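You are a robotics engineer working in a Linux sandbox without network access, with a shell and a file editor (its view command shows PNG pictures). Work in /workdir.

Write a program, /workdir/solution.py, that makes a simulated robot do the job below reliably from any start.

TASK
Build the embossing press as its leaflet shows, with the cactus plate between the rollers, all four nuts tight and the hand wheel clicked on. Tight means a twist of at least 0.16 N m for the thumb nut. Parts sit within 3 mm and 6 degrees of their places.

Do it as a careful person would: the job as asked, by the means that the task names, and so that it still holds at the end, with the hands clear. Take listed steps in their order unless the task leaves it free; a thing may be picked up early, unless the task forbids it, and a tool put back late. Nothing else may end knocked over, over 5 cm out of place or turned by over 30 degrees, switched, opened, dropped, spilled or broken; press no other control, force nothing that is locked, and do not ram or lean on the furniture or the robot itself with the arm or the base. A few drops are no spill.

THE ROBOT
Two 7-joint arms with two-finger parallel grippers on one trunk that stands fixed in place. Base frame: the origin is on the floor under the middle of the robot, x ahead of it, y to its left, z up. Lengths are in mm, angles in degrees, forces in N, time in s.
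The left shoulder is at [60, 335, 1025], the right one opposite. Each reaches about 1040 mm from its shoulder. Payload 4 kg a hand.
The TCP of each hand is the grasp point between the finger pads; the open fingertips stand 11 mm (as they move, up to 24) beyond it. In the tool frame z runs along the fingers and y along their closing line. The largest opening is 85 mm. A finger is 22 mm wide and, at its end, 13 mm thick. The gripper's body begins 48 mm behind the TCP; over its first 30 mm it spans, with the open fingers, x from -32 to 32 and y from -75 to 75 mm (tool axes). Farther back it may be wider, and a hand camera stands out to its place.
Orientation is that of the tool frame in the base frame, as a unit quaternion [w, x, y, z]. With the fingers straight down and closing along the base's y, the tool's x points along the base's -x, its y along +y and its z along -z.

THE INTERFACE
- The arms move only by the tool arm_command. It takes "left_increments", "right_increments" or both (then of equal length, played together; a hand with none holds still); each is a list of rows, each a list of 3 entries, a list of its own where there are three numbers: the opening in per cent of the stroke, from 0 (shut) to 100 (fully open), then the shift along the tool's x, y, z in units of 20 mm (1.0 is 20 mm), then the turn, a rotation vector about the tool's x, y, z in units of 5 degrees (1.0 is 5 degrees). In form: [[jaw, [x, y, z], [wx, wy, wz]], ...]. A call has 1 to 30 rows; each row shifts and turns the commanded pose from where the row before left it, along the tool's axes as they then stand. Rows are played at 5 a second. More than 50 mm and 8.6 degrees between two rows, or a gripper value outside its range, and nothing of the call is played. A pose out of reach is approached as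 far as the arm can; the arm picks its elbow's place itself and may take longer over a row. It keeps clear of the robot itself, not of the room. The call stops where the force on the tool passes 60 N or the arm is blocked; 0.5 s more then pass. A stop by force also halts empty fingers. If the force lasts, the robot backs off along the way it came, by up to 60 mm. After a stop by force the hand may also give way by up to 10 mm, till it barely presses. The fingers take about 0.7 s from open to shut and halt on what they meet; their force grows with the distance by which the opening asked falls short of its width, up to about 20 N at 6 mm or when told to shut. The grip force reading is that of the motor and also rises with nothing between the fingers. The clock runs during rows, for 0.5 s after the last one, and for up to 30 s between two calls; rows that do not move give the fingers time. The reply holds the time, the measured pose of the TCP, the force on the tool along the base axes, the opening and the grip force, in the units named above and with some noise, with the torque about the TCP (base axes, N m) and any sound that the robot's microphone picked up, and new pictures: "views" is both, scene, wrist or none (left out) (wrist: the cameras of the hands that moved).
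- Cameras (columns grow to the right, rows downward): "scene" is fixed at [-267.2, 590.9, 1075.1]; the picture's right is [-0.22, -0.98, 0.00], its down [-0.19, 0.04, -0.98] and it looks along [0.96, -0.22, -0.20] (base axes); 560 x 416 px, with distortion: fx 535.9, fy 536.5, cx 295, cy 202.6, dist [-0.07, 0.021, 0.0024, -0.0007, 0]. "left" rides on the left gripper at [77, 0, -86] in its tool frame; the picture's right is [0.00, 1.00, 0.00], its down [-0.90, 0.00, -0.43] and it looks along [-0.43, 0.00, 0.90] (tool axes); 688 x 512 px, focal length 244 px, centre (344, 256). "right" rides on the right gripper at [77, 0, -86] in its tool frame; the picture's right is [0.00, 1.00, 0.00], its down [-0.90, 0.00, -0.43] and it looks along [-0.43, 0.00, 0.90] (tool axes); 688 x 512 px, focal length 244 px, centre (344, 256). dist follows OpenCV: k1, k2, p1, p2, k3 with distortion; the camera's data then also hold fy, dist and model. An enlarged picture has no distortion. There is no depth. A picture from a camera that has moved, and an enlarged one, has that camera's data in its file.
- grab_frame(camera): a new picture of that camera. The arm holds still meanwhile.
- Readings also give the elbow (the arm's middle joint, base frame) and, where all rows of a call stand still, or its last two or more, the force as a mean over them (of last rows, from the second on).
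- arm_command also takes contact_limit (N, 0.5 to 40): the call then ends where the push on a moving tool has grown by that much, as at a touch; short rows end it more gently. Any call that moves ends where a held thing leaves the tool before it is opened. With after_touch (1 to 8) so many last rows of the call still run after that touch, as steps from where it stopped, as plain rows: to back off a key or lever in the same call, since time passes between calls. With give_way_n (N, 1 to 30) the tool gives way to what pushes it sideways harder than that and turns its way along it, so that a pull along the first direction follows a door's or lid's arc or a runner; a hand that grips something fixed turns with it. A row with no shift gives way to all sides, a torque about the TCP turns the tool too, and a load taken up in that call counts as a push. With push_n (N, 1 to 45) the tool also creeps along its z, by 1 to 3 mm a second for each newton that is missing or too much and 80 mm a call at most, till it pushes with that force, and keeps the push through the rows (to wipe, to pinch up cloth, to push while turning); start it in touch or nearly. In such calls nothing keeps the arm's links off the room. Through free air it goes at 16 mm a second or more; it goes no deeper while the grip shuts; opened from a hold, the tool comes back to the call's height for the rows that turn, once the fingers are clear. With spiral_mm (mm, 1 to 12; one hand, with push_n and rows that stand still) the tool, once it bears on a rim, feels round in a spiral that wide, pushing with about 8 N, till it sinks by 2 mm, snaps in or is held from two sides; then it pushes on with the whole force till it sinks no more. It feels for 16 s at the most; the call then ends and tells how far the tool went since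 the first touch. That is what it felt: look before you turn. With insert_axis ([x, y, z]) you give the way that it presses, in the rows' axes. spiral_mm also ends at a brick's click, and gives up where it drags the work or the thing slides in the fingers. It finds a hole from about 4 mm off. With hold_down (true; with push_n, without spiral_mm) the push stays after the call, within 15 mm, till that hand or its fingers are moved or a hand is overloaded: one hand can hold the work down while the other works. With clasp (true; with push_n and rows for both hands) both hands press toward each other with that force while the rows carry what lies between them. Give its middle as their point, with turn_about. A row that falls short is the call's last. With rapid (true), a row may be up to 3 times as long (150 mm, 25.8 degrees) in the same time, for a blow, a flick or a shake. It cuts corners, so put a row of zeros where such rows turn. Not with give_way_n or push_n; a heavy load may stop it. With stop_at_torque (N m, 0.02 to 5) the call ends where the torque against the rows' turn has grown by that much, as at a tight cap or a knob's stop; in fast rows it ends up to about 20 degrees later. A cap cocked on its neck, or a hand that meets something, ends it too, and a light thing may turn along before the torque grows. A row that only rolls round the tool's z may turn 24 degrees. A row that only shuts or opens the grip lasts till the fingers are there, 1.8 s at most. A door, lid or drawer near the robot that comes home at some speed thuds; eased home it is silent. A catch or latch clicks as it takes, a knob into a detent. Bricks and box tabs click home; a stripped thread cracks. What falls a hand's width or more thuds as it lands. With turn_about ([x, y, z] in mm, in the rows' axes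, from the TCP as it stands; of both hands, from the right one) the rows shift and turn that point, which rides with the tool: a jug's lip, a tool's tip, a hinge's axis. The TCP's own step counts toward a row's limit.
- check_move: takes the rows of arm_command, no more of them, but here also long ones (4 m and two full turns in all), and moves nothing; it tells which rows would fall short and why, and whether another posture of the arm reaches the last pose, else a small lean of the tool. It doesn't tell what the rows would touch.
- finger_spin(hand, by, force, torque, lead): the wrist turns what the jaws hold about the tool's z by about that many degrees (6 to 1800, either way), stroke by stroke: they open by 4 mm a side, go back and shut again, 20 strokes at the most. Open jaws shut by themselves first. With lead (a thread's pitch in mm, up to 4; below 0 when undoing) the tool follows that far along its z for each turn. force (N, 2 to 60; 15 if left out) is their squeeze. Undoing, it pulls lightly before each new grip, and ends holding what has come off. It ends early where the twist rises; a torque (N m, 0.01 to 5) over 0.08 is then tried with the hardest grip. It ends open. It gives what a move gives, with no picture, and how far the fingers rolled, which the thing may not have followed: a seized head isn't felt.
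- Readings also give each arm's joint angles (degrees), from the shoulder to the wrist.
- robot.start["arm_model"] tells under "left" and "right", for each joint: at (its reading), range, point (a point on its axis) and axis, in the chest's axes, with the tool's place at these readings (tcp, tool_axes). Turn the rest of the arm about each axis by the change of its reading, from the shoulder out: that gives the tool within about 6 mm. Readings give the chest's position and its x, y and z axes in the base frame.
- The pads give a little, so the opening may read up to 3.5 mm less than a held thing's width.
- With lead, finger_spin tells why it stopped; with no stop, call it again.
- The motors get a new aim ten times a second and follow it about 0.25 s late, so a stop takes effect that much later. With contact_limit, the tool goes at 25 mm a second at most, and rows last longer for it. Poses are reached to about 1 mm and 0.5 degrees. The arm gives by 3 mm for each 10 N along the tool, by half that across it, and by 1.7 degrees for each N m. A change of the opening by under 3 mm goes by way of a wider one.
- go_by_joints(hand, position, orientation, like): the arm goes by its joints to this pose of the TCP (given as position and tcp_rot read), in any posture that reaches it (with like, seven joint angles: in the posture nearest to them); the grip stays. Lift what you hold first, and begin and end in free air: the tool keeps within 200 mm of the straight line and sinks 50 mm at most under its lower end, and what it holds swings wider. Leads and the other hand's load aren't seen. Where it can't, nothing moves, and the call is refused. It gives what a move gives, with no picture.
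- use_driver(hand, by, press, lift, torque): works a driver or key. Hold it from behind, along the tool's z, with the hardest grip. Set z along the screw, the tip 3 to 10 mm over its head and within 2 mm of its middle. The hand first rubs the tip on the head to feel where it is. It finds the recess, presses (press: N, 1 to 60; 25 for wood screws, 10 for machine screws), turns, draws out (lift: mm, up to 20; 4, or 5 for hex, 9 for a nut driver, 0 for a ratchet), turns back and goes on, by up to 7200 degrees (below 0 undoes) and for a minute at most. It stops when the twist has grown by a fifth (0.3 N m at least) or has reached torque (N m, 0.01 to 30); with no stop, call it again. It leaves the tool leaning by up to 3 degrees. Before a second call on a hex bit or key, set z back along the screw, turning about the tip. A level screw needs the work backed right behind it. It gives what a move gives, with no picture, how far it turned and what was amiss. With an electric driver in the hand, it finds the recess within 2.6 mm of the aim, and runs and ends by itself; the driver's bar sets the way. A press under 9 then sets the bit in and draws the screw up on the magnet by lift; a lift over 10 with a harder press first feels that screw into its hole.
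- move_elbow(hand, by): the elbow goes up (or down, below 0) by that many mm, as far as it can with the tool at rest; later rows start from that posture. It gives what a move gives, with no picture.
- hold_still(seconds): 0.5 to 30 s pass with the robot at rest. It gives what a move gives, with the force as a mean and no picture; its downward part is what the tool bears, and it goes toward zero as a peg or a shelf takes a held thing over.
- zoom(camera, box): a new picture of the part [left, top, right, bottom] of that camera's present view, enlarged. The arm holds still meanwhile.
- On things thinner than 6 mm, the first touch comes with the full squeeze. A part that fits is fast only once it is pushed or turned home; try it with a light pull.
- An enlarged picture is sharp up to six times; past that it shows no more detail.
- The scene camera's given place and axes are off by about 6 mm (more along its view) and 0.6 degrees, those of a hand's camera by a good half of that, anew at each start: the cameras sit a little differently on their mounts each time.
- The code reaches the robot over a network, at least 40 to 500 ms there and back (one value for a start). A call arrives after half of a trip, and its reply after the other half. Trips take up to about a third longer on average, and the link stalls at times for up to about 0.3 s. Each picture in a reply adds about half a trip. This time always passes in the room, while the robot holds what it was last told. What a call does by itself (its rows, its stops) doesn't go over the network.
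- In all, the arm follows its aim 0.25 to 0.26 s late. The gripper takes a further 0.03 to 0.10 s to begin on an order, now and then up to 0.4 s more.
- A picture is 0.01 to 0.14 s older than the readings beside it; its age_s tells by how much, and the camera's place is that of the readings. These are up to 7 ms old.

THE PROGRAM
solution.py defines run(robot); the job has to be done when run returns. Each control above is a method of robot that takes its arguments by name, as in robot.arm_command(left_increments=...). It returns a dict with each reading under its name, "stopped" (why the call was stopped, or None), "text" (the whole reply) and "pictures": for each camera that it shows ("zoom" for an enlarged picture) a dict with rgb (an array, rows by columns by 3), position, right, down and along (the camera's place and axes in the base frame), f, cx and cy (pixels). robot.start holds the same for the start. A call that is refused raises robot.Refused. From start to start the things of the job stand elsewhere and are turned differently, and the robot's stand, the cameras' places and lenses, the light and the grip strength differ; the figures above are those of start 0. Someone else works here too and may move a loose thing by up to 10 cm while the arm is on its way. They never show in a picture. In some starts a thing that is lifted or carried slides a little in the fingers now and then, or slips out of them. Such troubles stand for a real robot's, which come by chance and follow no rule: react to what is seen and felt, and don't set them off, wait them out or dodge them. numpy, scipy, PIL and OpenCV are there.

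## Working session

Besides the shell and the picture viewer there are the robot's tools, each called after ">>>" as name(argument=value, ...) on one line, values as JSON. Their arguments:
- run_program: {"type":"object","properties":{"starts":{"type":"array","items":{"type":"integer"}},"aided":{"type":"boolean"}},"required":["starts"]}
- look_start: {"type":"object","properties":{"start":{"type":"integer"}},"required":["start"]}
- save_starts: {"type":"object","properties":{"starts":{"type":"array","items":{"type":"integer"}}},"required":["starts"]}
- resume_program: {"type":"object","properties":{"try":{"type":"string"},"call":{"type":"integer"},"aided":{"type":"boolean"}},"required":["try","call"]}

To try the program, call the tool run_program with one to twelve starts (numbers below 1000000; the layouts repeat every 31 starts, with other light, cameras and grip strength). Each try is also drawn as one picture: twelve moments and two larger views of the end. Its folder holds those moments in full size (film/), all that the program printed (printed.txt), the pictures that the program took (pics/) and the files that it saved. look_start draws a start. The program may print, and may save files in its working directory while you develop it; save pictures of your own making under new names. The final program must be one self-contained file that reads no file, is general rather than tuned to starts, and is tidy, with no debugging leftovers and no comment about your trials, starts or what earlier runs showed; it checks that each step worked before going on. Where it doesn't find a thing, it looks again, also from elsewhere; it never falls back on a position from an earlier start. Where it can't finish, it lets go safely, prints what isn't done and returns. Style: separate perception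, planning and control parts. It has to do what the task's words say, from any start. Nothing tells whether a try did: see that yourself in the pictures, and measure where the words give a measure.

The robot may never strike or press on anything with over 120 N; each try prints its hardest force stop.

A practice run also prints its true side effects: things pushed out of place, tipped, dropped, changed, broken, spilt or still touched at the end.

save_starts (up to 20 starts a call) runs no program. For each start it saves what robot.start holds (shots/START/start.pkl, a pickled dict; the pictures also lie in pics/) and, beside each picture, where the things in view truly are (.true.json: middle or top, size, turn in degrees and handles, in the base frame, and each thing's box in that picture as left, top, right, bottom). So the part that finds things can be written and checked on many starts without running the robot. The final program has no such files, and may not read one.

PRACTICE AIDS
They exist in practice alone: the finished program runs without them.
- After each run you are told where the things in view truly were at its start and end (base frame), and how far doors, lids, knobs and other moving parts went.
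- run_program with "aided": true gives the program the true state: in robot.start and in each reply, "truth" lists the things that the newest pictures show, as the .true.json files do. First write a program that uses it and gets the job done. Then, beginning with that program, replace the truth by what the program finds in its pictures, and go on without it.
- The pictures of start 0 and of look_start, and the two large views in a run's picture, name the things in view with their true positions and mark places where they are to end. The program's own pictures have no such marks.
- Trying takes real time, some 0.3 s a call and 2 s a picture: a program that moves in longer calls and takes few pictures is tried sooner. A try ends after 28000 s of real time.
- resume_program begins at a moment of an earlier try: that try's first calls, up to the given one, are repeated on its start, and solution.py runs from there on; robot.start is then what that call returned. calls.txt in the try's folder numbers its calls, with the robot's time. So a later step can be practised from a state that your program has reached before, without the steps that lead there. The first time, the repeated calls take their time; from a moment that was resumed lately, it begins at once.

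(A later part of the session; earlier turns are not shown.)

```bash
cd /workdir; cat src/65_lookout.py; cat src/70_job.py | head -130
```

```text
# ======================================================================================
# Control: looking round
# ======================================================================================

ZONES = [((0, 10), (190, 145)), ((260, -20), (135, 115)), ((280, 190), (115, 130)),
         ((-300, -15), (170, 115)), ((-300, 190), (130, 140))]
BOARD_ZONE = ((-400, 0), (90, 115))
PRESS_TOP = np.array(list(itertools.product((-60, 60), (-48, 48), (30, 96))))


def patch(centre, half):
    """A grid of points over a level rectangle."""
    return np.array([(centre[0] + s * half[0], centre[1] + t * half[1], 0)
                     for s in (-1, -0.5, 0, 0.5, 1) for t in (-1, -0.5, 0, 0.5, 1)])


def around(thing, margin):
    """Points that take in a thing with a margin round it."""
    corners = thing.kind.shape.corners
    box = apply(thing.place, list(itertools.product(*zip(corners.min(0), corners.max(0)))))
    return box + margin * unit((box - thing.position) * [1, 1, 0])


class Lookout:
    """Takes the hands' cameras to where they are needed, and keeps the scene up to date."""

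    def __init__(self, robot):
        self.robot = robot
        self.scene = Scene()
        self.arms = [Arm(robot, side) for side in SHOULDERS]
        self.sightings = []

    def obstacles(self):
        return Obstacles(self.scene.clouds())

    def first_views(self):
        """Yields sets of views from where the robot stands: those of the start, then with the wrists rolled."""
        pictures = dict(self.robot.start["pictures"])
        for roll in (0, 70, -140):
            for arm in self.arms if roll else ():
                arm.move(arm.aim @ turn(Z, roll), contact_limit=6)
                pictures[arm.side] = self.robot.grab_frame(camera=arm.side)["pictures"][arm.side]
            overview = View(pictures["scene"], self.arms[0].base @ camera_pose(pictures["scene"]))
            yield [arm.view(pictures[arm.side]) for arm in self.arms] + [overview]

    def find_press(self):
        """Finds the frame roughly, and puts the arm that is nearer to it first."""
        for views in self.first_views():
            press = find_frame(views, self.arms[0].base)
            if press is not None:
                self.rebase(press)
                self.arms.sort(key=lambda arm: arm.distance(np.zeros(3)))
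                return
        raise Trouble("the press's frame can't be found")

    def rebase(self, press):
        for arm in self.arms:
            if not arm.calibrated:
                arm.rebase(press)

    def engage(self, arm):
        """Gets the other arm out of the way, and makes sure that this one's camera is calibrated."""
        for other in self.arms:
            if other is not arm:
                self.park(other)
        if not arm.calibrated:
            self.calibrate(arm)

    def park(self, arm):
        if not arm.parked:
            if not any(arm.travel(tool, self.obstacles()) for tool in parking_poses(arm)[:4]):
                raise Trouble(f"the {arm.side} arm finds no way to its rest")
            arm.parked = True

    def look(self, arm, points, distance, earlier=(), wish=None, frame=None):
        """A view of the points, or None if the arm can't get one. The picture takes in the frame points too."""
        obstacles = self.obstacles()
        for tool in itertools.islice(viewpoints(arm, points, distance, obstacles, self.scene.hidden, earlier, wish), 8):
            if arm.travel(tool, obstacles):
                return arm.zoom(points if frame is None else frame)
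        return None

    def calibrate(self, arm):
        """Finds the frame's pose and the camera's seat on the hand from views of the frame at several rolls."""
        def wish(roll, side):
            def cost(tools, posture):
                cameras = tools @ CAMERA
                bearing = dot(unit(40 * Z - cameras[:, :3, 3]), cameras[:, :3, 0])
                return abs(posture.roll - roll) / 2 + 40 * abs(bearing - 0.5 * side)
            return cost

        eyes, top = [], apply(shift(z=40), patch((0, 0), (90, 45)))
        for distance in (240, 270, 220):
            if not self.arms[0].calibrated:
                view = self.look(arm, patch((0, 0), (150, 100)), distance + 60, eyes)
                press = view and find_frame([view], arm.base)
                self.rebase(np.eye(4) if press is None else press)
            views, sense = [], 1 if arm.joints[6] > 0 else -1
            for roll, side in ((80, 0), (20, 1), (-20, -1), (-80, 0)):
                view = self.look(arm, top, distance, eyes[-1:], wish(sense * roll, side), FRAME.corners)
                if view:
                    views.append(view)
                    eyes.append(view.eye)
            if len(views) > 1:
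                found = fit(FRAME, np.eye(4), views, (12, 8, 6, 4, 2, 1, 1), ON_BENCH, calibrate=True)
                note("calibration", arm.side, show(found.place), show(found.mount), found.support, found.count)
                if found.support > 0.58:
                    self.rebase(found.place)
                    arm.mount, arm.calibrated = arm.mount @ found.mount, True
                    return
        raise Trouble(f"the {arm.side} camera gets no clear view of the frame")

    def glance(self, arm, points, distance, frame=None):
        """A view of the points from a side that they haven't been seen from, or None."""
        target = points.mean(0)
        earlier = [eye for eye, seen in self.sightings if length(seen - target) < 25]
        view = self.look(arm, points, distance, earlier[-5:], frame=frame)
        if view:
            self.sightings.append((view.eye, target))
        return view

    def zone_view(self, centre, half, distance):
        for arm in self.arms:
            if arm.distance(centre) < 1100:
                self.engage(arm)
                view = self.glance(arm, patch(centre, half), distance)
                if view:
                    return view
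        return None

    def survey(self):
        """Looks over the whole bench for the tall things and the parts."""
        views = list(filter(None, (self.zone_view(*zone, 390) for zone in ZONES)))
        self.scene.things += [Thing(LEAFLET, place) for place in find_leaflets(views)]
        for view in views:
            self.scene.search(BOARD, [view])
        for _ in range(3):
            view = not self.scene.all(BOARD) and self.zone_view(*BOARD_ZONE, 390)
            if view:
                self.scene.search(BOARD, [view])
        for view in views:
            self.scene.update([view])
        note("survey", *[f"\n  {thing.kind.name} {show(thing.place)} {thing.score:.2f}" for thing in self.scene.things])

    def hunt(self, kind, near):
        """Looks for a missing part, first round a point and then zone by zone; gives it, or None."""
        known = self.scene.all(kind)
        zones = sorted(ZONES, key=lambda zone: length(near[:2] - zone[0]))
        for centre, half in [(near[:2], (125, 125))] * 2 + zones * 2:
            view = self.zone_view(centre, half, 340)
            if view:
                self.scene.update([view], sought=kind)
                new = [thing for thing in self.scene.all(kind) if thing not in known]
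                if new:
                    return max(new, key=by_score)
        return None

    def inspect(self, thing):
        """Looks closely at a thing from two sides. Gives it as it is found then, or None if it isn't there."""
        kind, point = thing.kind, thing.position.copy()
        for arm in sorted(self.arms, key=lambda arm: max(arm.distance(point), 860)):
            self.engage(arm)
            views = [self.glance(arm, around(thing, 8), 150 + kind.radius, around(thing, 45)) for _ in range(2)]
            views = list(filter(None, views))
            if views:
                self.scene.update(views, sought=kind)
                found = min(self.scene.all(kind), key=lambda other: length(other.position - point), default=None)
                if found is None or length(found.position - point) > kind.radius + 15:
                    return None
                if kind is PLATE:
                    found.place = self.scene.right_way_round(found, views)
                found.failures = max(found.failures, thing.failures)
                note("inspected", show(found.place), found.score)
                return found
        raise Trouble(f"no camera can be brought near the {kind.name}")

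    def missing_from_press(self, steps):
        """Looks at the press from three sides; gives those of the steps whose parts it doesn't show in their seats."""
        self.engage(self.arms[0])
        views = list(filter(None, (self.glance(self.arms[0], PRESS_TOP, 220, FRAME.corners) for _ in range(3))))
        verdicts = {step: {self.scene.shows_seated(step, view) for view in views} for step in steps}
        return [step for step in steps if False in verdicts[step] and True not in verdicts[step]]


# ======================================================================================
# Control: handling the parts
# ======================================================================================

class Handler:
    """Takes things up, carries them and lays them down."""

    def __init__(self, lookout):
        self.lookout, self.scene = lookout, lookout.scene

    def carry(self, arm, goal):
        if not arm.travel(goal, self.lookout.obstacles()):
            raise Trouble(f"the {arm.side} arm finds no clear way")

    def reach(self, thing, transfer):
        """Brings the open fingers round a thing, by a last look from just over it. Gives its pose in the tool's axes."""
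        arm, stance, kind = transfer.arm, transfer.take, thing.kind
        self.lookout.engage(arm)
        self.carry(arm, stance.tool @ shift(z=-APPROACH))
        seen = self.scene.recheck(thing, arm.zoom(around(thing, 15)))
        note("hover", show(seen.place), seen.support, seen.count, difference(seen.place, thing.place))
        if seen.support < 0.55 * thing.score:
            raise Trouble(f"the {kind.name} is no longer where it was")
        planned = kind.nearest(seen.place, thing.place) @ inverse(thing.place) @ stance.tool
        spare = height_over_bench(planned, hand_boxes(transfer.width)) - BENCH_GAP
        tool = moved(planned, -spare * Z) if spare < 1 else planned
        arm.opening, arm.way_out = stance.opening, tool @ shift(z=-APPROACH)
        arm.play([arm.way_out] * 2 + [arm.way_out @ shift(z=8)])
        if not arm.move(tool, 4, contact_limit=6) and (inverse(arm.measured) @ tool)[2, 3] > 2.5:
            raise Trouble(f"the fingers met something on their way to the {kind.name}")
        return inverse(tool) @ planned @ transfer.hold

    def take(self, thing, transfer):
        arm, kind = transfer.arm, thing.kind
        hold = self.reach(thing, transfer)
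        arm.set_fingers(0)
        arm.load = Load(kind, hold, transfer.width, transfer.leave.opening)
        if not arm.holding:
            arm.load = None
            arm.set_fingers(transfer.take.opening)
            raise Trouble(f"the fingers didn't close on the {kind.name}")
        self.scene.things.remove(thing)
        arm.way_out = moved(arm.aim, transfer.lift)
        if not arm.move(arm.way_out, 6):
            raise Trouble(f"the {kind.name} didn't come up")
        arm.way_out = None
        self.check_hold(arm, JUST_TAKEN)

    def check_hold(self, arm, slack, points=np.zeros((0, 3))):
        """Finds how the held thing sits in the hand, by a view that also takes in the points. Gives the view."""
        load = arm.load
        if not arm.holding:
            raise Trouble(f"the {load.kind.name} has left the hand")
        view = arm.zoom(np.vstack([around(Thing(load.kind, arm.aim @ load.hold), 12), points]))
        tool = view.pose @ inverse(arm.mount)
        found = find_in_hand(load.kind.shape, tool, load.hold, view, slack, self.scene.solids())
        note("in hand", show(inverse(tool @ load.hold) @ found.place), found.support, found.count)
        if found.support < 0.35 and found.count > 20:
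            raise Trouble(f"the {load.kind.name} doesn't sit in the hand as it should")
        load.hold = inverse(tool) @ load.kind.nearest(found.place, tool @ load.hold)
        return view

    def let_go(self, arm):
        opening, arm.load = arm.load.opening, None
        arm.set_fingers(opening)
        arm.way_out = arm.aim @ shift(z=-APPROACH)
        self.withdraw(arm)

    def withdraw(self, arm):
        """Takes the hand back the way it came in."""
        way_out, arm.way_out = arm.way_out, None
        if way_out is not None:
            arm.move(way_out, 8)
        if not arm.load and arm.opening < FULL_GAP:
            arm.set_fingers(FULL_GAP)

    def lay(self, arm, place):
        """Lays the held thing down at a place on the bench."""
        kind = arm.load.kind
        self.carry(arm, moved(place, LIFT * Z) @ inverse(arm.load.hold))
        self.check_hold(arm, CARRIED)
        arm.way_out, tool = arm.aim, place @ inverse(arm.load.hold)
        near, beyond = moved(tool, 5 * Z), moved(tool, -3 * Z)
        arm.play(interpolate(arm.aim, near, 5) + interpolate(near, beyond, 1.5), contact_limit=3)
        if not arm.holding or (arm.measured - tool)[2, 3] > 8:
            raise Trouble(f"the {kind.name} didn't come down on the bench")
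        self.scene.things.append(Thing(kind, moved(place, -kind.lowest(place) * Z), Scene.GOOD, 1.0))
        self.let_go(arm)

    def relay(self, thing, transfer):
        """Moves a thing to another place on the bench."""
        note("STAGING", thing.kind.name, transfer.arm.side, show(inverse(transfer.hold)), show(transfer.take.tool), show(transfer.leave.tool), transfer.take.opening, transfer.cost)
        self.take(thing, transfer)
        self.lay(transfer.arm, transfer.place)


# ======================================================================================
# Control: fitting a part into the press
# ======================================================================================

NUT_PITCH = 1.0
NUT_TORQUE = 0.3
NUT_THREAD = 5.5
WHEEL_PUSH = 25


class Fitter:
    """Takes a step's part up, brings it home and makes it fast."""

    def __init__(self, handler):
        self.handler, self.scene = handler, handler.scene

    def align(self, arm, step, seat):
        """Brings the held part in line with its seat, by pictures that show both it and the frame."""
        load, goal = arm.load, moved(seat, -step.standoff * step.way)
        for _ in range(3):
            view = self.handler.check_hold(arm, CARRIED, PRESS_TOP)
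            offset = self.scene.press_offset(view, [(step.kind.shape, arm.aim @ load.hold)])
            arm.aim = between(arm.aim, inverse(offset) @ arm.aim, 0.9)
            distance, degrees = difference(arm.aim @ load.hold, goal)
            if not arm.move(goal @ inverse(load.hold), 5, contact_limit=6):
                raise Trouble(f"the {step.kind.name} met something before its seat")
            if distance < 3.5 and degrees < 2.5:
                return

    @staticmethod
    def to_go(arm, step):
        """How far the held part is from its seat, along its way in."""
```

```bash
cd /workdir; cat src/70_job.py | tail -n +131
```

```text
        return (step.seat - arm.measured @ arm.load.hold)[:3, 3] @ step.way

    def insert(self, arm, step, seat):
        """Moves the aligned part in till it bears on something, and feels for the way in if that is too early."""
        home, poses = seat @ inverse(arm.load.hold), [arm.aim]
        for distance, stride in ((step.entry + 2, 5), (max(step.entry - 5, 3), 2), (3, 5), (-2.5, 1.5)):
            if distance < (home - poses[-1])[:3, 3] @ step.way:
                poses += interpolate(poses[-1], moved(home, -distance * step.way), stride)
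        arm.play(poses[1:], contact_limit=6)
        note("inserted", self.to_go(arm, step), show(inverse(home) @ arm.measured), arm.force)
        if self.to_go(arm, step) > {NUT: NUT_THREAD + 1.5, WHEEL: 9}.get(step.kind, 2.5) and arm.holding:
            arm.push(step.way, 10, spiral=4)
            note("spiralled", self.to_go(arm, step), show(inverse(home) @ arm.measured), arm.force)

    def is_home(self, arm, step):
        self.handler.check_hold(arm, CARRIED, PRESS_TOP)
        note("to go", self.to_go(arm, step))
        return self.to_go(arm, step) < 3

    def screw_on(self, arm, step):
        """Runs a nut down its stud till it twice takes the torque. False if it is still in the hand, off its thread."""
        if not self.is_home(arm, replace(step, seat=moved(step.seat, NUT_THREAD * Z))):
            return False
        rolled, stops = 0, 0
        for _ in range(8):
            rolled += arm.spin(by=1800, force=15, torque=NUT_TORQUE, lead=NUT_PITCH)
            stops = stops + 1 if "twist" in arm.stopped else 0
            note("spun", rolled, self.to_go(arm, step))
            if stops == 2:
                break
        if stops == 2 and rolled > 180 * NUT_THREAD / NUT_PITCH:
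            return True
        arm.spin(by=-min(rolled + 360, 1800), force=15, lead=-NUT_PITCH)
        arm.set_fingers(0)
        return False

    def click_on(self, arm, step):
        """Pushes the wheel home, and tries with a light pull whether it has caught."""
        if not arm.holding or self.to_go(arm, step) > 11:
            return False
        arm.push(step.way, WHEEL_PUSH, rows=14)
        note("pushed", self.to_go(arm, step), arm.heard)
        caught = not arm.move(moved(arm.aim, -6 * step.way), 0.6, contact_limit=3)
        note("pulled", self.to_go(arm, step), caught)
        arm.push(step.way, 8, rows=6)
        return caught and self.is_home(arm, step)

    def install(self, step, thing, transfer):
        """Takes a part up, puts it in its seat and lets go; tells whether a look from there shows it seated."""
        arm, handler = transfer.arm, self.handler
        finish = {NUT: self.screw_on, WHEEL: self.click_on}.get(step.kind, self.is_home)
        note("TRANSFER", arm.side, show(inverse(transfer.hold)), show(transfer.take.tool), show(transfer.leave.tool), transfer.lift, transfer.take.opening, transfer.leave.opening, transfer.cost)
        handler.take(thing, transfer)
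        handler.carry(arm, moved(transfer.place, -step.standoff * step.way) @ inverse(arm.load.hold))
        for _ in range(3):
            self.align(arm, step, transfer.place)
            arm.way_out = arm.aim
            self.insert(arm, step, transfer.place)
            if finish(arm, step):
                handler.let_go(arm)
                self.scene.seated[step] = part = Thing(step.kind, step.seat)
                return self.scene.shows_seated(step, arm.zoom(np.vstack([around(part, 5), PRESS_TOP])))
            handler.withdraw(arm)
        raise Trouble(f"the {step.kind.name} doesn't go in")


# ======================================================================================
# Control: the job
# ======================================================================================

class Builder:
    """Works through the leaflet's steps, and sorts out what goes wrong on the way."""

    ATTEMPTS = 12

    def __init__(self, robot):
        self.lookout = Lookout(robot)
        self.scene, self.arms = self.lookout.scene, self.lookout.arms
        self.planner = Planner(self.scene, self.arms)
        self.handler = Handler(self.lookout)
        self.fitter = Fitter(self.handler)
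        self.unconfirmed = set()

    def audit(self, steps):
        """Checks that the steps' parts are in their seats. One that is found lying elsewhere is to be fitted again."""
        self.unconfirmed -= set(steps)
        for step in self.lookout.missing_from_press(steps):
            part = self.scene.seated.pop(step)
            note("DOUBT", step.name)
            stray = self.lookout.hunt(step.kind, part.position)
            stray = stray and self.lookout.inspect(stray)
            if not stray or stray.score < Scene.GOOD or stray.is_at(step.seat, 4, 7):
                self.scene.things = [thing for thing in self.scene.things if thing is not stray]
                self.scene.seated[step] = part
                self.unconfirmed |= set() if stray and stray.is_at(step.seat, 4, 7) else {step}

    def free_hand(self, arm):
        """Ends a move that went wrong: what is still held is laid down, and what has dropped is looked for."""
        load, point = arm.load, arm.measured[:3, 3]
        if load and not arm.holding:
            arm.load, arm.opening = None, load.opening
        self.handler.withdraw(arm)
        if arm.load:
            stance = self.planner.put_down(arm)
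            if stance is None:
                raise Trouble(f"there is no place to lay the {load.kind.name}")
            load.opening = stance.opening
            self.handler.lay(arm, stance.tool @ load.hold)
        elif load:
            self.lookout.hunt(load.kind, point)
            if length(point[:2]) < 220:
                self.audit(list(self.scene.seated))

    def make_room(self, thing, others):
        """Moves the first of the other things that can be moved out of a thing's way; tells whether one could."""
        for other in others:
            other = other in self.scene.things and self.lookout.inspect(other)
            transfer = other and self.planner.aside(other, thing)
            if transfer:
                self.handler.relay(other, transfer)
                return True
        return False

    def attempt(self, step):
        """Does the next thing that brings a step nearer."""
        kind = step.kind
        if not self.scene.all(kind) and not self.lookout.hunt(kind, self.arms[0].aim[:3, 3]):
            raise Trouble(f"no {kind.name} can be found")
        wanted = self.planner.choose(kind)
        point = wanted.position.copy()
        thing = self.lookout.inspect(wanted)
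        if thing is None:
            self.lookout.hunt(kind, point)
            return
        thing.failures += 1
        hindrance = self.planner.hindrance(thing)
        if hindrance and thing.failures < 5 and self.make_room(thing, [hindrance]) or thing not in self.scene.things:
            return
        transfer, to_seat = self.planner.toward_seat(step, thing)
        if to_seat:
            if not self.fitter.install(step, thing, transfer):
                self.audit([step])
        elif transfer:
            self.handler.relay(thing, transfer)
        elif not self.make_room(thing, self.planner.neighbours(thing)):
            raise Trouble(f"the {kind.name} can't be taken hold of")

    def open_steps(self):
        return [step for step in STEPS if step not in self.scene.seated]

    def work(self):
        """Goes on till every part is seated or a step has used up its attempts."""
        attempts = collections.Counter()
        while self.open_steps() and attempts[step := self.open_steps()[0]] < self.ATTEMPTS:
            attempts[step] += 1
            note("STEP", step.name, dump(self))
            try:
                for arm in self.arms:
                    self.free_hand(arm)
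                if step is self.open_steps()[0]:
                    self.attempt(step)
                if not self.open_steps():
                    self.audit(STEPS)
            except Trouble as trouble:
                print(f"{step.name}: {trouble}")

    def stand_down(self):
        """Empties the hands and takes them away from the bench."""
        for action, arm in itertools.product((self.free_hand, self.free_hand, self.lookout.park), self.arms):
            try:
                action(arm)
            except Trouble as trouble:
                print(trouble)

    def build(self):
        try:
            self.lookout.find_press()
            self.lookout.survey()
        except Trouble as trouble:
            print(trouble)
        else:
            self.work()
            self.stand_down()

    def report(self):
        for step in STEPS:
            if step not in self.scene.seated:
                print(f"Not done: {step.name}")
            elif step in self.unconfirmed:
                print(f"Fitted, but not seen in its seat: {step.name}")
        if not self.open_steps() and not self.unconfirmed:
            print("The press is built.")


def run(robot):
    builder = Builder(robot)
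    builder.build()
    builder.report()
```

```bash
cd /workdir; cat src/30_scene.py
```

```text
# ======================================================================================
# Perception: what lies where
# ======================================================================================

def ramp(values, low, high):
    return np.clip((values - low) / (high - low), 0, 1).astype(np.float32)


def blur(image, sigma):
    return cv2.GaussianBlur(image, (0, 0), sigma)


def grown(mask, pixels):
    return cv2.dilate(mask, np.ones((2 * round(pixels) + 1,) * 2, np.uint8))


def depth_within(mask):
    return cv2.distanceTransform(np.asarray(mask, np.uint8), cv2.DIST_L2, 3)


def opened(mask, radius):
    """What is left of a mask when all that is thinner than a disc is taken away."""
    return depth_within(depth_within(mask) < radius) <= radius


def closed(mask, radius):
    return ~opened(~mask, radius)


class Colours:
    """For each colour of the kit, how much each pixel of a view looks like it beside the grey bench."""

    def __init__(self, view, bench):
        log = np.log(blur(view.rgb.astype(np.float32), 1.0) + 4)
        red, blue, light = log[..., 0] - log[..., 1], log[..., 2] - log[..., 1], log[..., 1]
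        grey = (abs(red) < 0.11) & (abs(blue) < 0.11) & (bench > 0)
        if grey.sum() < 2000:
            grey = view.clear > 0
        plain = grey & (light >= np.percentile(light[grey][::7], 40))
        red, blue = red - np.median(red[plain][::7]), blue - np.median(blue[plain][::7])
        light = light - self.bench_light(view, light, grey & (abs(blue - red) < 0.06))
        tint = np.maximum(abs(red), abs(blue))
        self.green = ramp(np.maximum(red, blue), -0.08, -0.16)
        self.masks = {
            "gold": ramp(blue, -0.33, -0.45) * ramp(red, 0.04, 0.1) * ramp(red, 0.62, 0.52),
            "wood": ramp(blue, -0.11, -0.17) * ramp(blue, -0.45, -0.35) * ramp(red, 0.09, 0.13) * ramp(red, 0.36, 0.28),
            "red": ramp(red, 0.4, 0.55) * ramp(blue, 0.1, 0.0) * ramp(blue, -0.5, -0.35),
            "black": ramp(light, -0.75, -1.05) * ramp(tint, 0.3, 0.2),
            "slate": ramp(light, -0.1, -0.25) * ramp(light, -1.2, -0.95) * ramp(blue - red, 0.02, 0.07) * ramp(tint, 0.2, 0.15),
            "steel": ramp(light, -0.9, -0.6) * ramp(tint, 0.16, 0.11),
            "bare": ramp(abs(light), 0.45, 0.3) * ramp(tint, 0.09, 0.06),
            "cream": np.maximum(ramp(light + 3 * (red - blue), 0.25, 0.4) * ramp(tint, 0.19, 0.15), self.green),
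        }
        dx, dy = (cv2.Sobel(view.log, cv2.CV_32F, *order) / 8 for order in ((1, 0), (0, 1)))
        xx, yy, xy = (np.einsum("ijk,ijk->ij", a, b) for a, b in ((dx, dx), (dy, dy), (dx, dy)))
        self.grain = np.dstack([xx - yy, 2 * xy]) / (xx + yy + 0.03 ** 2)[..., None]

    @staticmethod
    def bench_light(view, light, grey):
        """The bare bench's brightness all over the picture, shade included."""
        cell = 16
        small = np.where(grey, light, np.nan)[cell // 2::cell, cell // 2::cell]
        reach = int(np.clip(65 / view.bench_pixel / cell, 3, 14))
        padded = np.pad(small, reach, constant_values=np.nan)
        windows = np.sort(np.lib.stride_tricks.sliding_window_view(padded, (2 * reach + 1,) * 2)
                          .reshape(*small.shape, -1), axis=2)
        counts = np.isfinite(windows).sum(2, keepdims=True)
        local = np.take_along_axis(windows, (0.6 * counts).astype(int), 2)[..., 0]
        local = np.where(counts[..., 0] > 5, local, np.median(light[grey] if grey.any() else light))
        return cv2.resize(blur(local.astype(np.float32), 1.0), tuple(view.size))


def find_leaflets(views):
    """The leaflets in their row at the back, found by the step from grey to white at their feet and sides."""
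    def evidence(height, inside, *outside):
        """For each cell, how clearly the paper begins at a height on a leaflet that has its foot there."""
        steps = []
        for view in views:
            points = feet + (0, 0.577 * height, height)
            light = [view.sample(view.log, points + offset, np.nan).min(2) for offset in (inside, *outside)]
            step = ramp(light[0] - np.max(light[1:], 0), 0.03, 0.22) - 0.3
            steps.append(np.where(view.sample(view.clear, points) > 0.9, step, np.nan))
        return np.nansum(steps, 0) / np.maximum(np.isfinite(steps).sum(0), 1)

    cell, half = 3.0, 70
    xs, ys = np.meshgrid(np.arange(-1100, 600, cell), np.arange(125, 230, cell))
    feet = np.stack([xs, ys, 0 * xs], -1)
    score = 2 * cv2.blur(evidence(0, 3 * Y, -3 * Y, -12 * Y), (2 * half + 1, 1))
    for sign, height in itertools.product(SIGNS, range(10, 90, 15)):
        score += np.roll(evidence(height, 4 * sign * X, -4 * sign * X, -9 * sign * X), sign * half, axis=1) / 6
    score[xs + half * cell > BENCH_RIGHT] = 0
    leaflets = []
    while score.max() > 0.3:
        peak = np.unravel_index(score.argmax(), score.shape)
        edges = fit(LEAFLET.shape, pose(feet[peak]), views, (5, 3), (5, 3, 0.1, 0.1, 0.1, 1))
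        note("   leaflet", show(edges.place), score[peak], edges.support)
        leaflets += [edges.place] if edges.support > 0.55 else []
        score[(abs(xs - xs[peak]) < 2 * half * cell) | (ys > ys[peak] + 12)] = 0
    return leaflets


def resting_turns(kind, rest):
    """The orientations in which to look for a thing that rests in a certain way."""
    low, high = kind.headings
    if kind.round_axis is not None and abs(kind.round_axis @ rest) > 0.5:
        high = low + 1
    elif kind is PLATE or any(abs(axis @ rest) > 0.5 for axis in kind.flips):
        high = low + 180
    step = float(np.clip(400 / kind.radius, 3, 15))
    return [rotation(a * Z) @ upright(rest) for a in np.arange(low, high, step)]


def match(kind, view, layers, seed, height, turns):
    """Slides the thing's outline, at each orientation, over the picture round a pixel.

    The layers hold the thing's colour and the direction of the picture's edges. Gives pairs of a
    score and a pose, the best first.
    """
    origin = view.cast(seed, height)
    scale = min(1.0, view.pixel_size(origin) / max(0.9, kind.radius / 36))
    half = int(1.2 * kind.radius / view.pixel_size(origin) * scale) + 5
    slide = half * 2 // 3
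    side = 2 * (half + slide) + 1
    warp = np.array([[3 * scale, 0, 0], [0, 3 * scale, 0]], float)
    warp[:, 2] = 3 * (half + slide - seed * scale) + 1
    window = cv2.warpAffine(layers, warp, (3 * side,) * 2, borderValue=(0.45, 0, 0))
    window = cv2.resize(window, (side, side), interpolation=cv2.INTER_AREA)
    window[..., 1:] = 2 * blur(window[..., 1:], 1.0)
    found = []
    for axes in turns:
        place = pose(origin, axes)
        polygons = [(polygon - seed) * scale + half for polygon in view.outline(kind.shape, place, kind.colour)]
        inside = paint(polygons, (2 * half + 1,) * 2)
        rim = (grown(inside, 4) - grown(inside, 1)) * (kind.colour != "steel")
        template = np.zeros((*inside.shape, 3), np.float32)
        template[..., 0] = 0.7 * inside / (inside.sum() + 1) - 0.3 * rim / (rim.sum() + 1)
        points, tangents = kind.shape.edges(apply(inverse(place), view.eye))
        pixels = view.project(apply(place, points))
        dx, dy = unit(view.project(apply(place, points + 0.1 * tangents)) - pixels).T
        u, v = np.clip(np.round((pixels - seed) * scale + half), 0, 2 * half).astype(int).T
        np.add.at(template[..., 1:], (v, u), np.stack([dy * dy - dx * dx, -2 * dx * dy], 1) * 0.6 / (len(u) + 1))
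        _, score, _, peak = cv2.minMaxLoc(cv2.matchTemplate(window, template, cv2.TM_CCORR))
        found.append((score, pose(view.cast(seed + (np.array(peak) - slide) / scale, origin[2]), axes)))
    return sorted(found, key=lambda pair: -pair[0])


@dataclass(eq=False)
class Thing:
    """A thing at a place. The score tells how well the pictures bear it out, and pixel how sharp they were."""
    kind: Kind
    place: np.ndarray
    score: float = 1.0
    pixel: float = 0.0
    failures: int = 0

    @property
    def position(self):
        return self.place[:3, 3]

    @property
    def cloud(self):
        return apply(self.place, self.kind.shape.cloud)

    @property
    def is_suspect(self):
        return self.failures >= 2

    def is_at(self, place, distance, degrees):
        apart = difference(self.kind.nearest(self.place, place), place)
        return apart[0] < distance and apart[1] < degrees

    def lies_on(self, other):
        """Whether a part of this thing is right above the other."""
        local = apply(inverse(other.place), self.cloud)
        below = apply(inverse(other.place), other.position - 1e4 * Z)
        return other.kind.shape.hides(local, below, margin=-1.0).sum() > 5 and self.position[2] > other.position[2]


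def by_score(thing):
    return thing.score


class Scene:
    """The press with the parts seated in it, the things found lying about, and a plan of the bench top."""

    PASSABLE, GOOD = 0.5, 0.72
    CELL = 3.0

    def __init__(self):
        self.seated = {}
        self.things = []
        xs, ys = np.meshgrid(np.arange(-490, BENCH_RIGHT, self.CELL), np.arange(BENCH_FRONT, BENCH_BACK, self.CELL))
        self.cells = np.stack([xs, ys, 0 * xs], -1)
        self.bare = np.zeros(xs.shape, bool)
        self.wood = np.zeros(xs.shape, bool)

    def all(self, kind):
        return [thing for thing in self.things if thing.kind is kind]

    def loose_parts(self, but=None):
        return [thing for thing in self.things if thing.kind in PARTS and thing is not but]

    def everything(self):
        return [*self.seated.values(), *self.things]

    def solids(self, without=()):
        return [(FRAME, np.eye(4))] + [(thing.kind.shape, thing.place) for thing in self.everything() if thing not in without]

    def solid_clouds(self, without=()):
        return [apply(place, shape.cloud) for shape, place in self.solids(without)]

    def clouds(self, without=()):
        """Points on all that stands on the bench. Where tall things haven't been found yet, they fill the room."""
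        clouds = self.solid_clouds(without)
        clouds += [self.cells[self.wood] + height * Z for height in (3, 11)]
        leaflets = [leaflet.position[0] for leaflet in self.all(LEAFLET)]
        unknown = [(UNKNOWN_LEFT, self.all(BOARD)), (UNKNOWN_BACK_LEFT, min(leaflets, default=0) < -400),
                   (UNKNOWN_BACK, max(leaflets, default=-400) > -400)]
        return clouds + [shape.cloud for shape, found in unknown if not found]

    def hidden(self, points, eye, without=()):
        """The share of the points that things hide from an eye."""
        hidden = np.zeros(len(points), bool)
        for shape, place in self.solids(without):
            if shape in (FRAME, LEAFLET.shape, BOARD.shape):
                hidden |= shape.hides(apply(inverse(place), points), apply(inverse(place), eye))
        return hidden.mean()

    def free_spots(self, radius, without=()):
        """Well-spaced points of bare bench with so much room round them, each with the room that it has."""
        free = np.pad(self.bare & ~self.wood, 1)
        for shape, place in self.solids(without):
            outline = cv2.convexHull(((apply(place, shape.corners) - self.cells[0, 0])[:, :2] / self.CELL + 1).astype(np.float32))
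            free &= paint([outline[:, 0]], free.shape[::-1]) == 0
        room = depth_within(free)[1:-1, 1:-1] * self.CELL
        spots = []
        while room.max() > radius:
            peak = np.unravel_index(room.argmax(), room.shape)
            spots.append((self.cells[peak], room[peak]))
            room[np.linalg.norm(self.cells - self.cells[peak], axis=2) < 30] = 0
        return spots

    def blockers(self, views, point, radius):
        """The solids that may hide something round a point."""
        def in_the_way(view, corners):
            pixels, reach = view.project(corners) - view.project(point), radius / view.pixel_size(point)
            return (pixels.max(0) > -reach).all() and (pixels.min(0) < reach).all()

        return [(shape, place) for shape, place in self.solids()
                if any(in_the_way(view, apply(place, shape.corners)) for view in views)]

    def bench_pixels(self, view):
        """The pixels that show the bench top or what lies on it."""
        pixels = np.stack(np.meshgrid(*[np.arange(0, n, 4) + 1.5 for n in view.size]), -1)
        x, y, _ = np.moveaxis(view.cast(pixels, 0), 2, 0)
        on_top = (x > self.cells[0, 0, 0]) & (x < BENCH_RIGHT) & (y > BENCH_FRONT + 3) & (y < BENCH_BACK)
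        mask = cv2.resize(on_top.astype(np.float32), tuple(view.size), interpolation=cv2.INTER_NEAREST) * view.clear
        return mask * (1 - covered(view, [(LEAFLET.shape, leaflet.place) for leaflet in self.all(LEAFLET)]))

    def colours(self, view):
        if view.colours is None:
            view.colours = Colours(view, self.bench_pixels(view))
        return view.colours

    def fill(self, kind, place, view, blockers):
        """How much of the thing's outline has its colour, and what share of it the view can show."""
        polygons = view.outline(kind.shape, place, kind.colour)
        low, high = np.vstack(polygons).min(0), np.vstack(polygons).max(0)
        stride = (high - low).max() / 24 + 1e-6
        rows, columns = np.nonzero(paint([(polygon - low) / stride for polygon in polygons], (25, 25)))
        points = view.cast(low + stride * np.stack([columns, rows], 1), place[2, 3])
        colour = view.sample(self.colours(view).masks[kind.colour], points)
        shown = view.sample(view.clear, points) > 0.9
        for shape, other in blockers:
            local = inverse(other)
            shown &= (colour > 0.5) | ~shape.hides(apply(local, points), apply(local, view.eye), margin=0.5)
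        return float(colour[shown].sum() / (shown.sum() + 1e-6)), float(shown.mean())

    def has_room(self, thing):
        """Whether a thing could be where it is without sinking into the bench or the press."""
        points = thing.cloud[::5]
        press = self.solids(self.things) if length(thing.position[:2]) < 130 + thing.kind.radius else []
        sunk = sum(shape.encloses(apply(inverse(place), points), 2).mean() for shape, place in press)
        return sunk < 0.08 and thing.kind.lowest(thing.place) > -2.5

    def rated(self, kind, guess, views, reaches, slack, blockers):
        result = fit(kind.shape, guess, views, reaches, slack, blockers=blockers)
        fills, shown = np.array([self.fill(kind, result.place, view, blockers) for view in views]).T
        fill = fills @ shown / (shown.sum() + 1e-6)
        thing = Thing(kind, result.place, pixel=views[0].pixel_size(result.place[:3, 3]))
        thing.score = result.support * min(1.0, fill / 0.75) * min(1.0, 0.5 + shown.max()) * self.has_room(thing)
        return thing

    def lying(self, kind, guess, views, blockers):
        """Fits a thing that rests in one of its usual ways, if the guess is near one."""
        rests = sorted(kind.rests, key=lambda rest: abs(guess[2, 3] - rest[1]))
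        for (up, height), same in itertools.product(rests, kind.symmetries):
            axis = (guess @ same)[:3, :3] @ up
            if angle(axis, Z) < 9 and abs(guess[2, 3] - height) < 4:
                start = pose(views[0].slide(guess[:3, 3], height), rotation(swing(axis, Z)) @ guess[:3, :3])
                return self.rated(kind, start, views, (max(3, kind.radius / 10), 2, 1), LEVEL, blockers)
        return None

    def leaning(self, kind, guess, views, blockers):
        """Fits a thing at any height and tilt near the guess."""
        reaches = (max(4, kind.radius / 9), 3, 1.5, 1)
        best = self.rated(kind, guess, views, reaches, FREE, blockers)
        axes = [unit(axis * [1, 1, 0]) for axis in kind.squared(guess)[:3, :3].T if abs(axis[2]) < 0.6]
        for degrees, enough in ((0, 0.88), (14, 0.88), (30, 0.82), (48, 0.78))[:2 + len(views)]:
            for lean in [sign * degrees * axis for axis in axes for sign in SIGNS] if degrees else [0 * Z]:
                if best.score > enough:
                    return best
                start = pose(guess[:3, 3], rotation(lean) @ guess[:3, :3])
                floor = start[2, 3] - kind.lowest(start) + (0 if degrees else 12)
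                start[:3, 3] = views[0].slide(start[:3, 3], max(floor, start[2, 3] * (kind.lowest(guess) > 25)))
                best = max(best, self.rated(kind, start, views, reaches, FREE, blockers), key=by_score)
        return best

    def locate(self, kind, guess, views, flat=None):
        """Fits a thing near a guess, as resting in a usual way unless the pictures speak against it."""
        blockers = self.blockers(views, guess[:3, 3], 1.3 * kind.radius)
        best = flat = flat or self.lying(kind, guess, views, blockers)
        if not flat or kind is not BOARD and flat.score < (0.93 if kind in (FEED_TABLE, PLATE, CAP_BAR) else 0.8):
            free = self.leaning(kind, flat.place if flat else guess, views, blockers)
            flat = max(filter(None, (flat, self.lying(kind, free.place, views, blockers))), key=by_score, default=None)
            best = flat if flat and flat.score > free.score - (0.05 if len(views) > 1 else 0.12) else free
        if kind.near_flip is not None:
            slack = LEVEL if best is flat else FREE
            flipped = self.rated(kind, kind.squared(best.place) @ turn(kind.near_flip, 180), views, (3, 2, 1), slack, blockers)
            best = flipped if flipped.score > best.score + 0.1 * (kind is NUT) * np.sign(best.place[2, 2]) else best
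        return best

    def seeds(self, kind, view, anywhere):
        """Yields pixels near which an unknown thing of the kind may lie, with the layers for matching."""
        colours, pixel = self.colours(view), view.bench_pixel
        bench, tried = self.bench_pixels(view), np.zeros(view.size[::-1], np.uint8)
        known = None
        for _ in range(12):
            if known != len(self.things):
                known = len(self.things)
                alike = [(thing.kind.shape, thing.place) for thing in self.everything()
                         if kind.colour in thing.kind.shape.colours or thing.kind is BOARD and kind is not FEED_TABLE]
                free = bench * (1 - grown(covered(view, alike), 1.5 / pixel))
                colour = colours.masks[kind.colour] * free
                patches = colour > 0.5
                if kind is STEEL_ROLLER and anywhere:
                    patches &= closed(patches & (np.linalg.norm(colours.grain, axis=2) > 0.4), 16 / pixel)
                elif kind is STEEL_ROLLER:
                    patches &= closed(colours.masks["wood"] > 0.5, 20 / pixel)
                patches = opened(closed(patches, (20 if kind is BOARD else 3) / pixel), kind.girth / 2 / pixel)
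                if not patches.any():
                    return
                weight = cv2.blur(cv2.blur(patches.astype(np.float32), (round(kind.radius / pixel),) * 2), (9, 9)) * patches
                unknown = np.maximum(covered(view, self.solids()), 1 - view.clear) * (colour < 0.5)
                layers = np.dstack([colour + 0.45 * unknown, colours.grain * free[..., None]])
            _, strength, _, seed = cv2.minMaxLoc(weight * (1 - tried))
            if strength < 0.15:
                return
            cv2.circle(tried, seed, round(0.9 * kind.radius / pixel), 1, -1)
            yield np.array(seed, float), layers

    def search(self, kind, views, anywhere=False):
        """Adds the things of a kind that the first view shows and that aren't known yet.

        They are looked for on the bench and in their holders or, with anywhere, also on top of the press.
        """
        for seed, layers in self.seeds(kind, views[0], anywhere):
            floors = [floor for floor in PRESS_FLOORS if (abs(views[0].cast(seed, floor)[:2]) < (115, 70)).all()]
            found = [self.find_on(floor, kind, views, layers, seed) for floor in [0] + floors * anywhere]
            best = max(filter(None, found), key=by_score, default=None)
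            if best and best.score > 0.25:
                self.add(self.locate(kind, best.place, views, best))

    def find_on(self, floor, kind, views, layers, seed):
        """The best fit of a thing that rests on a floor at some height, near a pixel of the first view; or None."""
        best = None
        for up, height in kind.rests:
            found = match(kind, views[0], layers, seed, floor + height, resting_turns(kind, up))
            blockers = self.blockers(views, found[0][1][:3, 3], 1.3 * kind.radius)
            for score, guess in found[:2]:
                if score > max(0.6, found[0][0] - 0.04):
                    thing = (self.rated(kind, guess, views, (9, 5, 3, 1.5, 1), FREE, blockers) if floor
                             else self.lying(kind, guess, views, blockers))
                    best = thing if best is None or thing.score > best.score + 0.05 else best
            note("   seed", kind.name, seed, floor, round(found[0][0], 2), best and round(best.score, 2))
            if found[0][0] < 0.45 or best and best.score > self.GOOD:
                break
        return best

    def add(self, new):
        """Enters a thing unless a better-founded one of its colour takes its room; worse ones are dropped."""
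        rivals = [thing for thing in self.things if thing.kind.colour == new.kind.colour
                  and length(thing.position - new.position) < 0.9 * min(thing.kind.radius, new.kind.radius)]
        if new.score > self.PASSABLE and all(thing.score < new.score for thing in rivals):
            note("   new", new.kind.name, show(new.place), round(new.score, 2))
            self.things = [thing for thing in self.things if thing not in rivals] + [new]

    def review(self, thing, views):
        """Corrects a known thing by new views that show it well enough. A doubtful one is taken off the list
        and given back, so that a search may find something better there."""
        self.things.remove(thing)
        blockers = self.blockers(views, thing.position, 1.3 * thing.kind.radius)
        fills, shown = np.array([self.fill(thing.kind, thing.place, view, blockers) for view in views]).T
        sharper = views[0].pixel_size(thing.position) < 1.3 * thing.pixel
        if shown.min() > 0.6 and (sharper or fills.max() < 0.6 or thing.score < self.GOOD):
            again = self.locate(thing.kind, thing.place, views) if fills.max() > 0.3 else Thing(thing.kind, thing.place, 0.0)
            note("   review", thing.kind.name, show(again.place), round(thing.score, 2), round(again.score, 2), fills)
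            if len(views) > 1 or again.score > thing.score - 0.1 or again.score < 0.8 * self.PASSABLE:
                thing.place, thing.score, thing.pixel = again.place, again.score, again.pixel
            if thing.score < self.GOOD:
                return thing
        self.things.append(thing)
        return None

    def chart(self, views):
        """Enters in the plan where the views show bare bench and where a wooden holder."""
        wood, through = np.zeros((2, *self.wood.shape), bool)
        for view in views:
            masks = self.colours(view).masks
            bench = self.bench_pixels(view) * (1 - grown(covered(view, self.solids()), 2 / view.bench_pixel))
            seen = {name: opened(masks[name] * bench > 0.5, 2.5 / view.bench_pixel).astype(np.float32)
                    for name in ("bare", "wood")}
            self.bare |= view.sample(seen["bare"], self.cells) > 0.5
            wood |= view.sample(seen["wood"], self.cells + 8 * Z) > 0.5
            through |= view.sample(seen["bare"], self.cells + 5 * Z) > 0.5
        self.wood = (self.wood | wood) & ~through

    def update(self, views, sought=None):
        """Checks the known parts against new views, drops those that have gone, and adds new ones.

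        A kind that is sought is looked for first, and also where it isn't usually found. A thing that
        has failed again and again may be a false one, and doesn't keep others of its kind off the list.
        """
        for kind in sorted(PARTS, key=lambda kind: kind is not sought):
            doubtful = [self.review(thing, views) for thing in self.all(kind)]
            room = kind.count - sum(step.kind is kind for step in self.seated)
            room += sum(thing.is_suspect for thing in self.all(kind))
            if sum(thing.score > self.GOOD for thing in self.all(kind)) < room:
                self.search(kind, views, anywhere=kind is sought)
            for thing in filter(None, doubtful):
                self.add(thing)
            surplus = sorted(self.all(kind), key=lambda thing: -thing.score)[room:]
            self.things = [thing for thing in self.things if thing not in surplus]
        self.chart(views)

    def right_way_round(self, plate, views):
        """The plate's pose with the cacti's tops toward its +y: their arms are on that side of its middle line."""
        u, v = np.meshgrid(np.arange(-84, 85.0), np.arange(-22, 23.0))
        points = apply(plate.place, np.stack([u, v, 0 * u + 3], -1))
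        green = sum(view.sample(self.colours(view).green * view.clear, points) for view in views)
        arms = (abs(abs(u) - 80) < 3) | (abs(abs(u) - 54) < 3)
        balance = (green * arms * np.sign(v) * (abs(abs(v) - 7) < 5)).sum() / (green[arms].sum() + 1)
        note("plate balance", balance, green.sum())
        return plate.place if balance > 0 else plate.place @ turn(Z, 180)

    def recheck(self, thing, view):
        """Fits the thing to one more view, near its known place and at the known height and tilt."""
        slack = (4, 4, 0.3, 0.3, 0.3, 3)
        return fit(thing.kind.shape, thing.place, [view], (5, 2.5, 1), slack, blockers=self.solids([thing]))

    def press_offset(self, view, extra):
        """Where a view shows the press, which should be at the origin. extra are solids that may hide it."""
        found = fit(FRAME, np.eye(4), [view], (4, 2, 1), PRESS_SLACK, blockers=self.solids()[1:] + extra)
        note("press", show(found.place), found.support, found.count)
        return found.place if found.support > 0.35 else np.eye(4)

    def shows_seated(self, step, view):
        """Whether a view of the press shows a step's part in its seat; None where it shows too little of it."""
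        seat = self.press_offset(view, [(step.kind.shape, step.seat)]) @ step.seat
        blockers = self.solids([self.seated.get(step)])
        seen = fit(step.kind.shape, seat, [view], (4, 2, 1), SEAT_SLACK, blockers=blockers)
        distance, degrees = difference(seat, seen.place)
        note("SEAT", step.name, show(inverse(seat) @ seen.place), seen.support, seen.count)
        return seen.support > 0.5 and distance < 5 and degrees < 7 if seen.count > 20 else None
```

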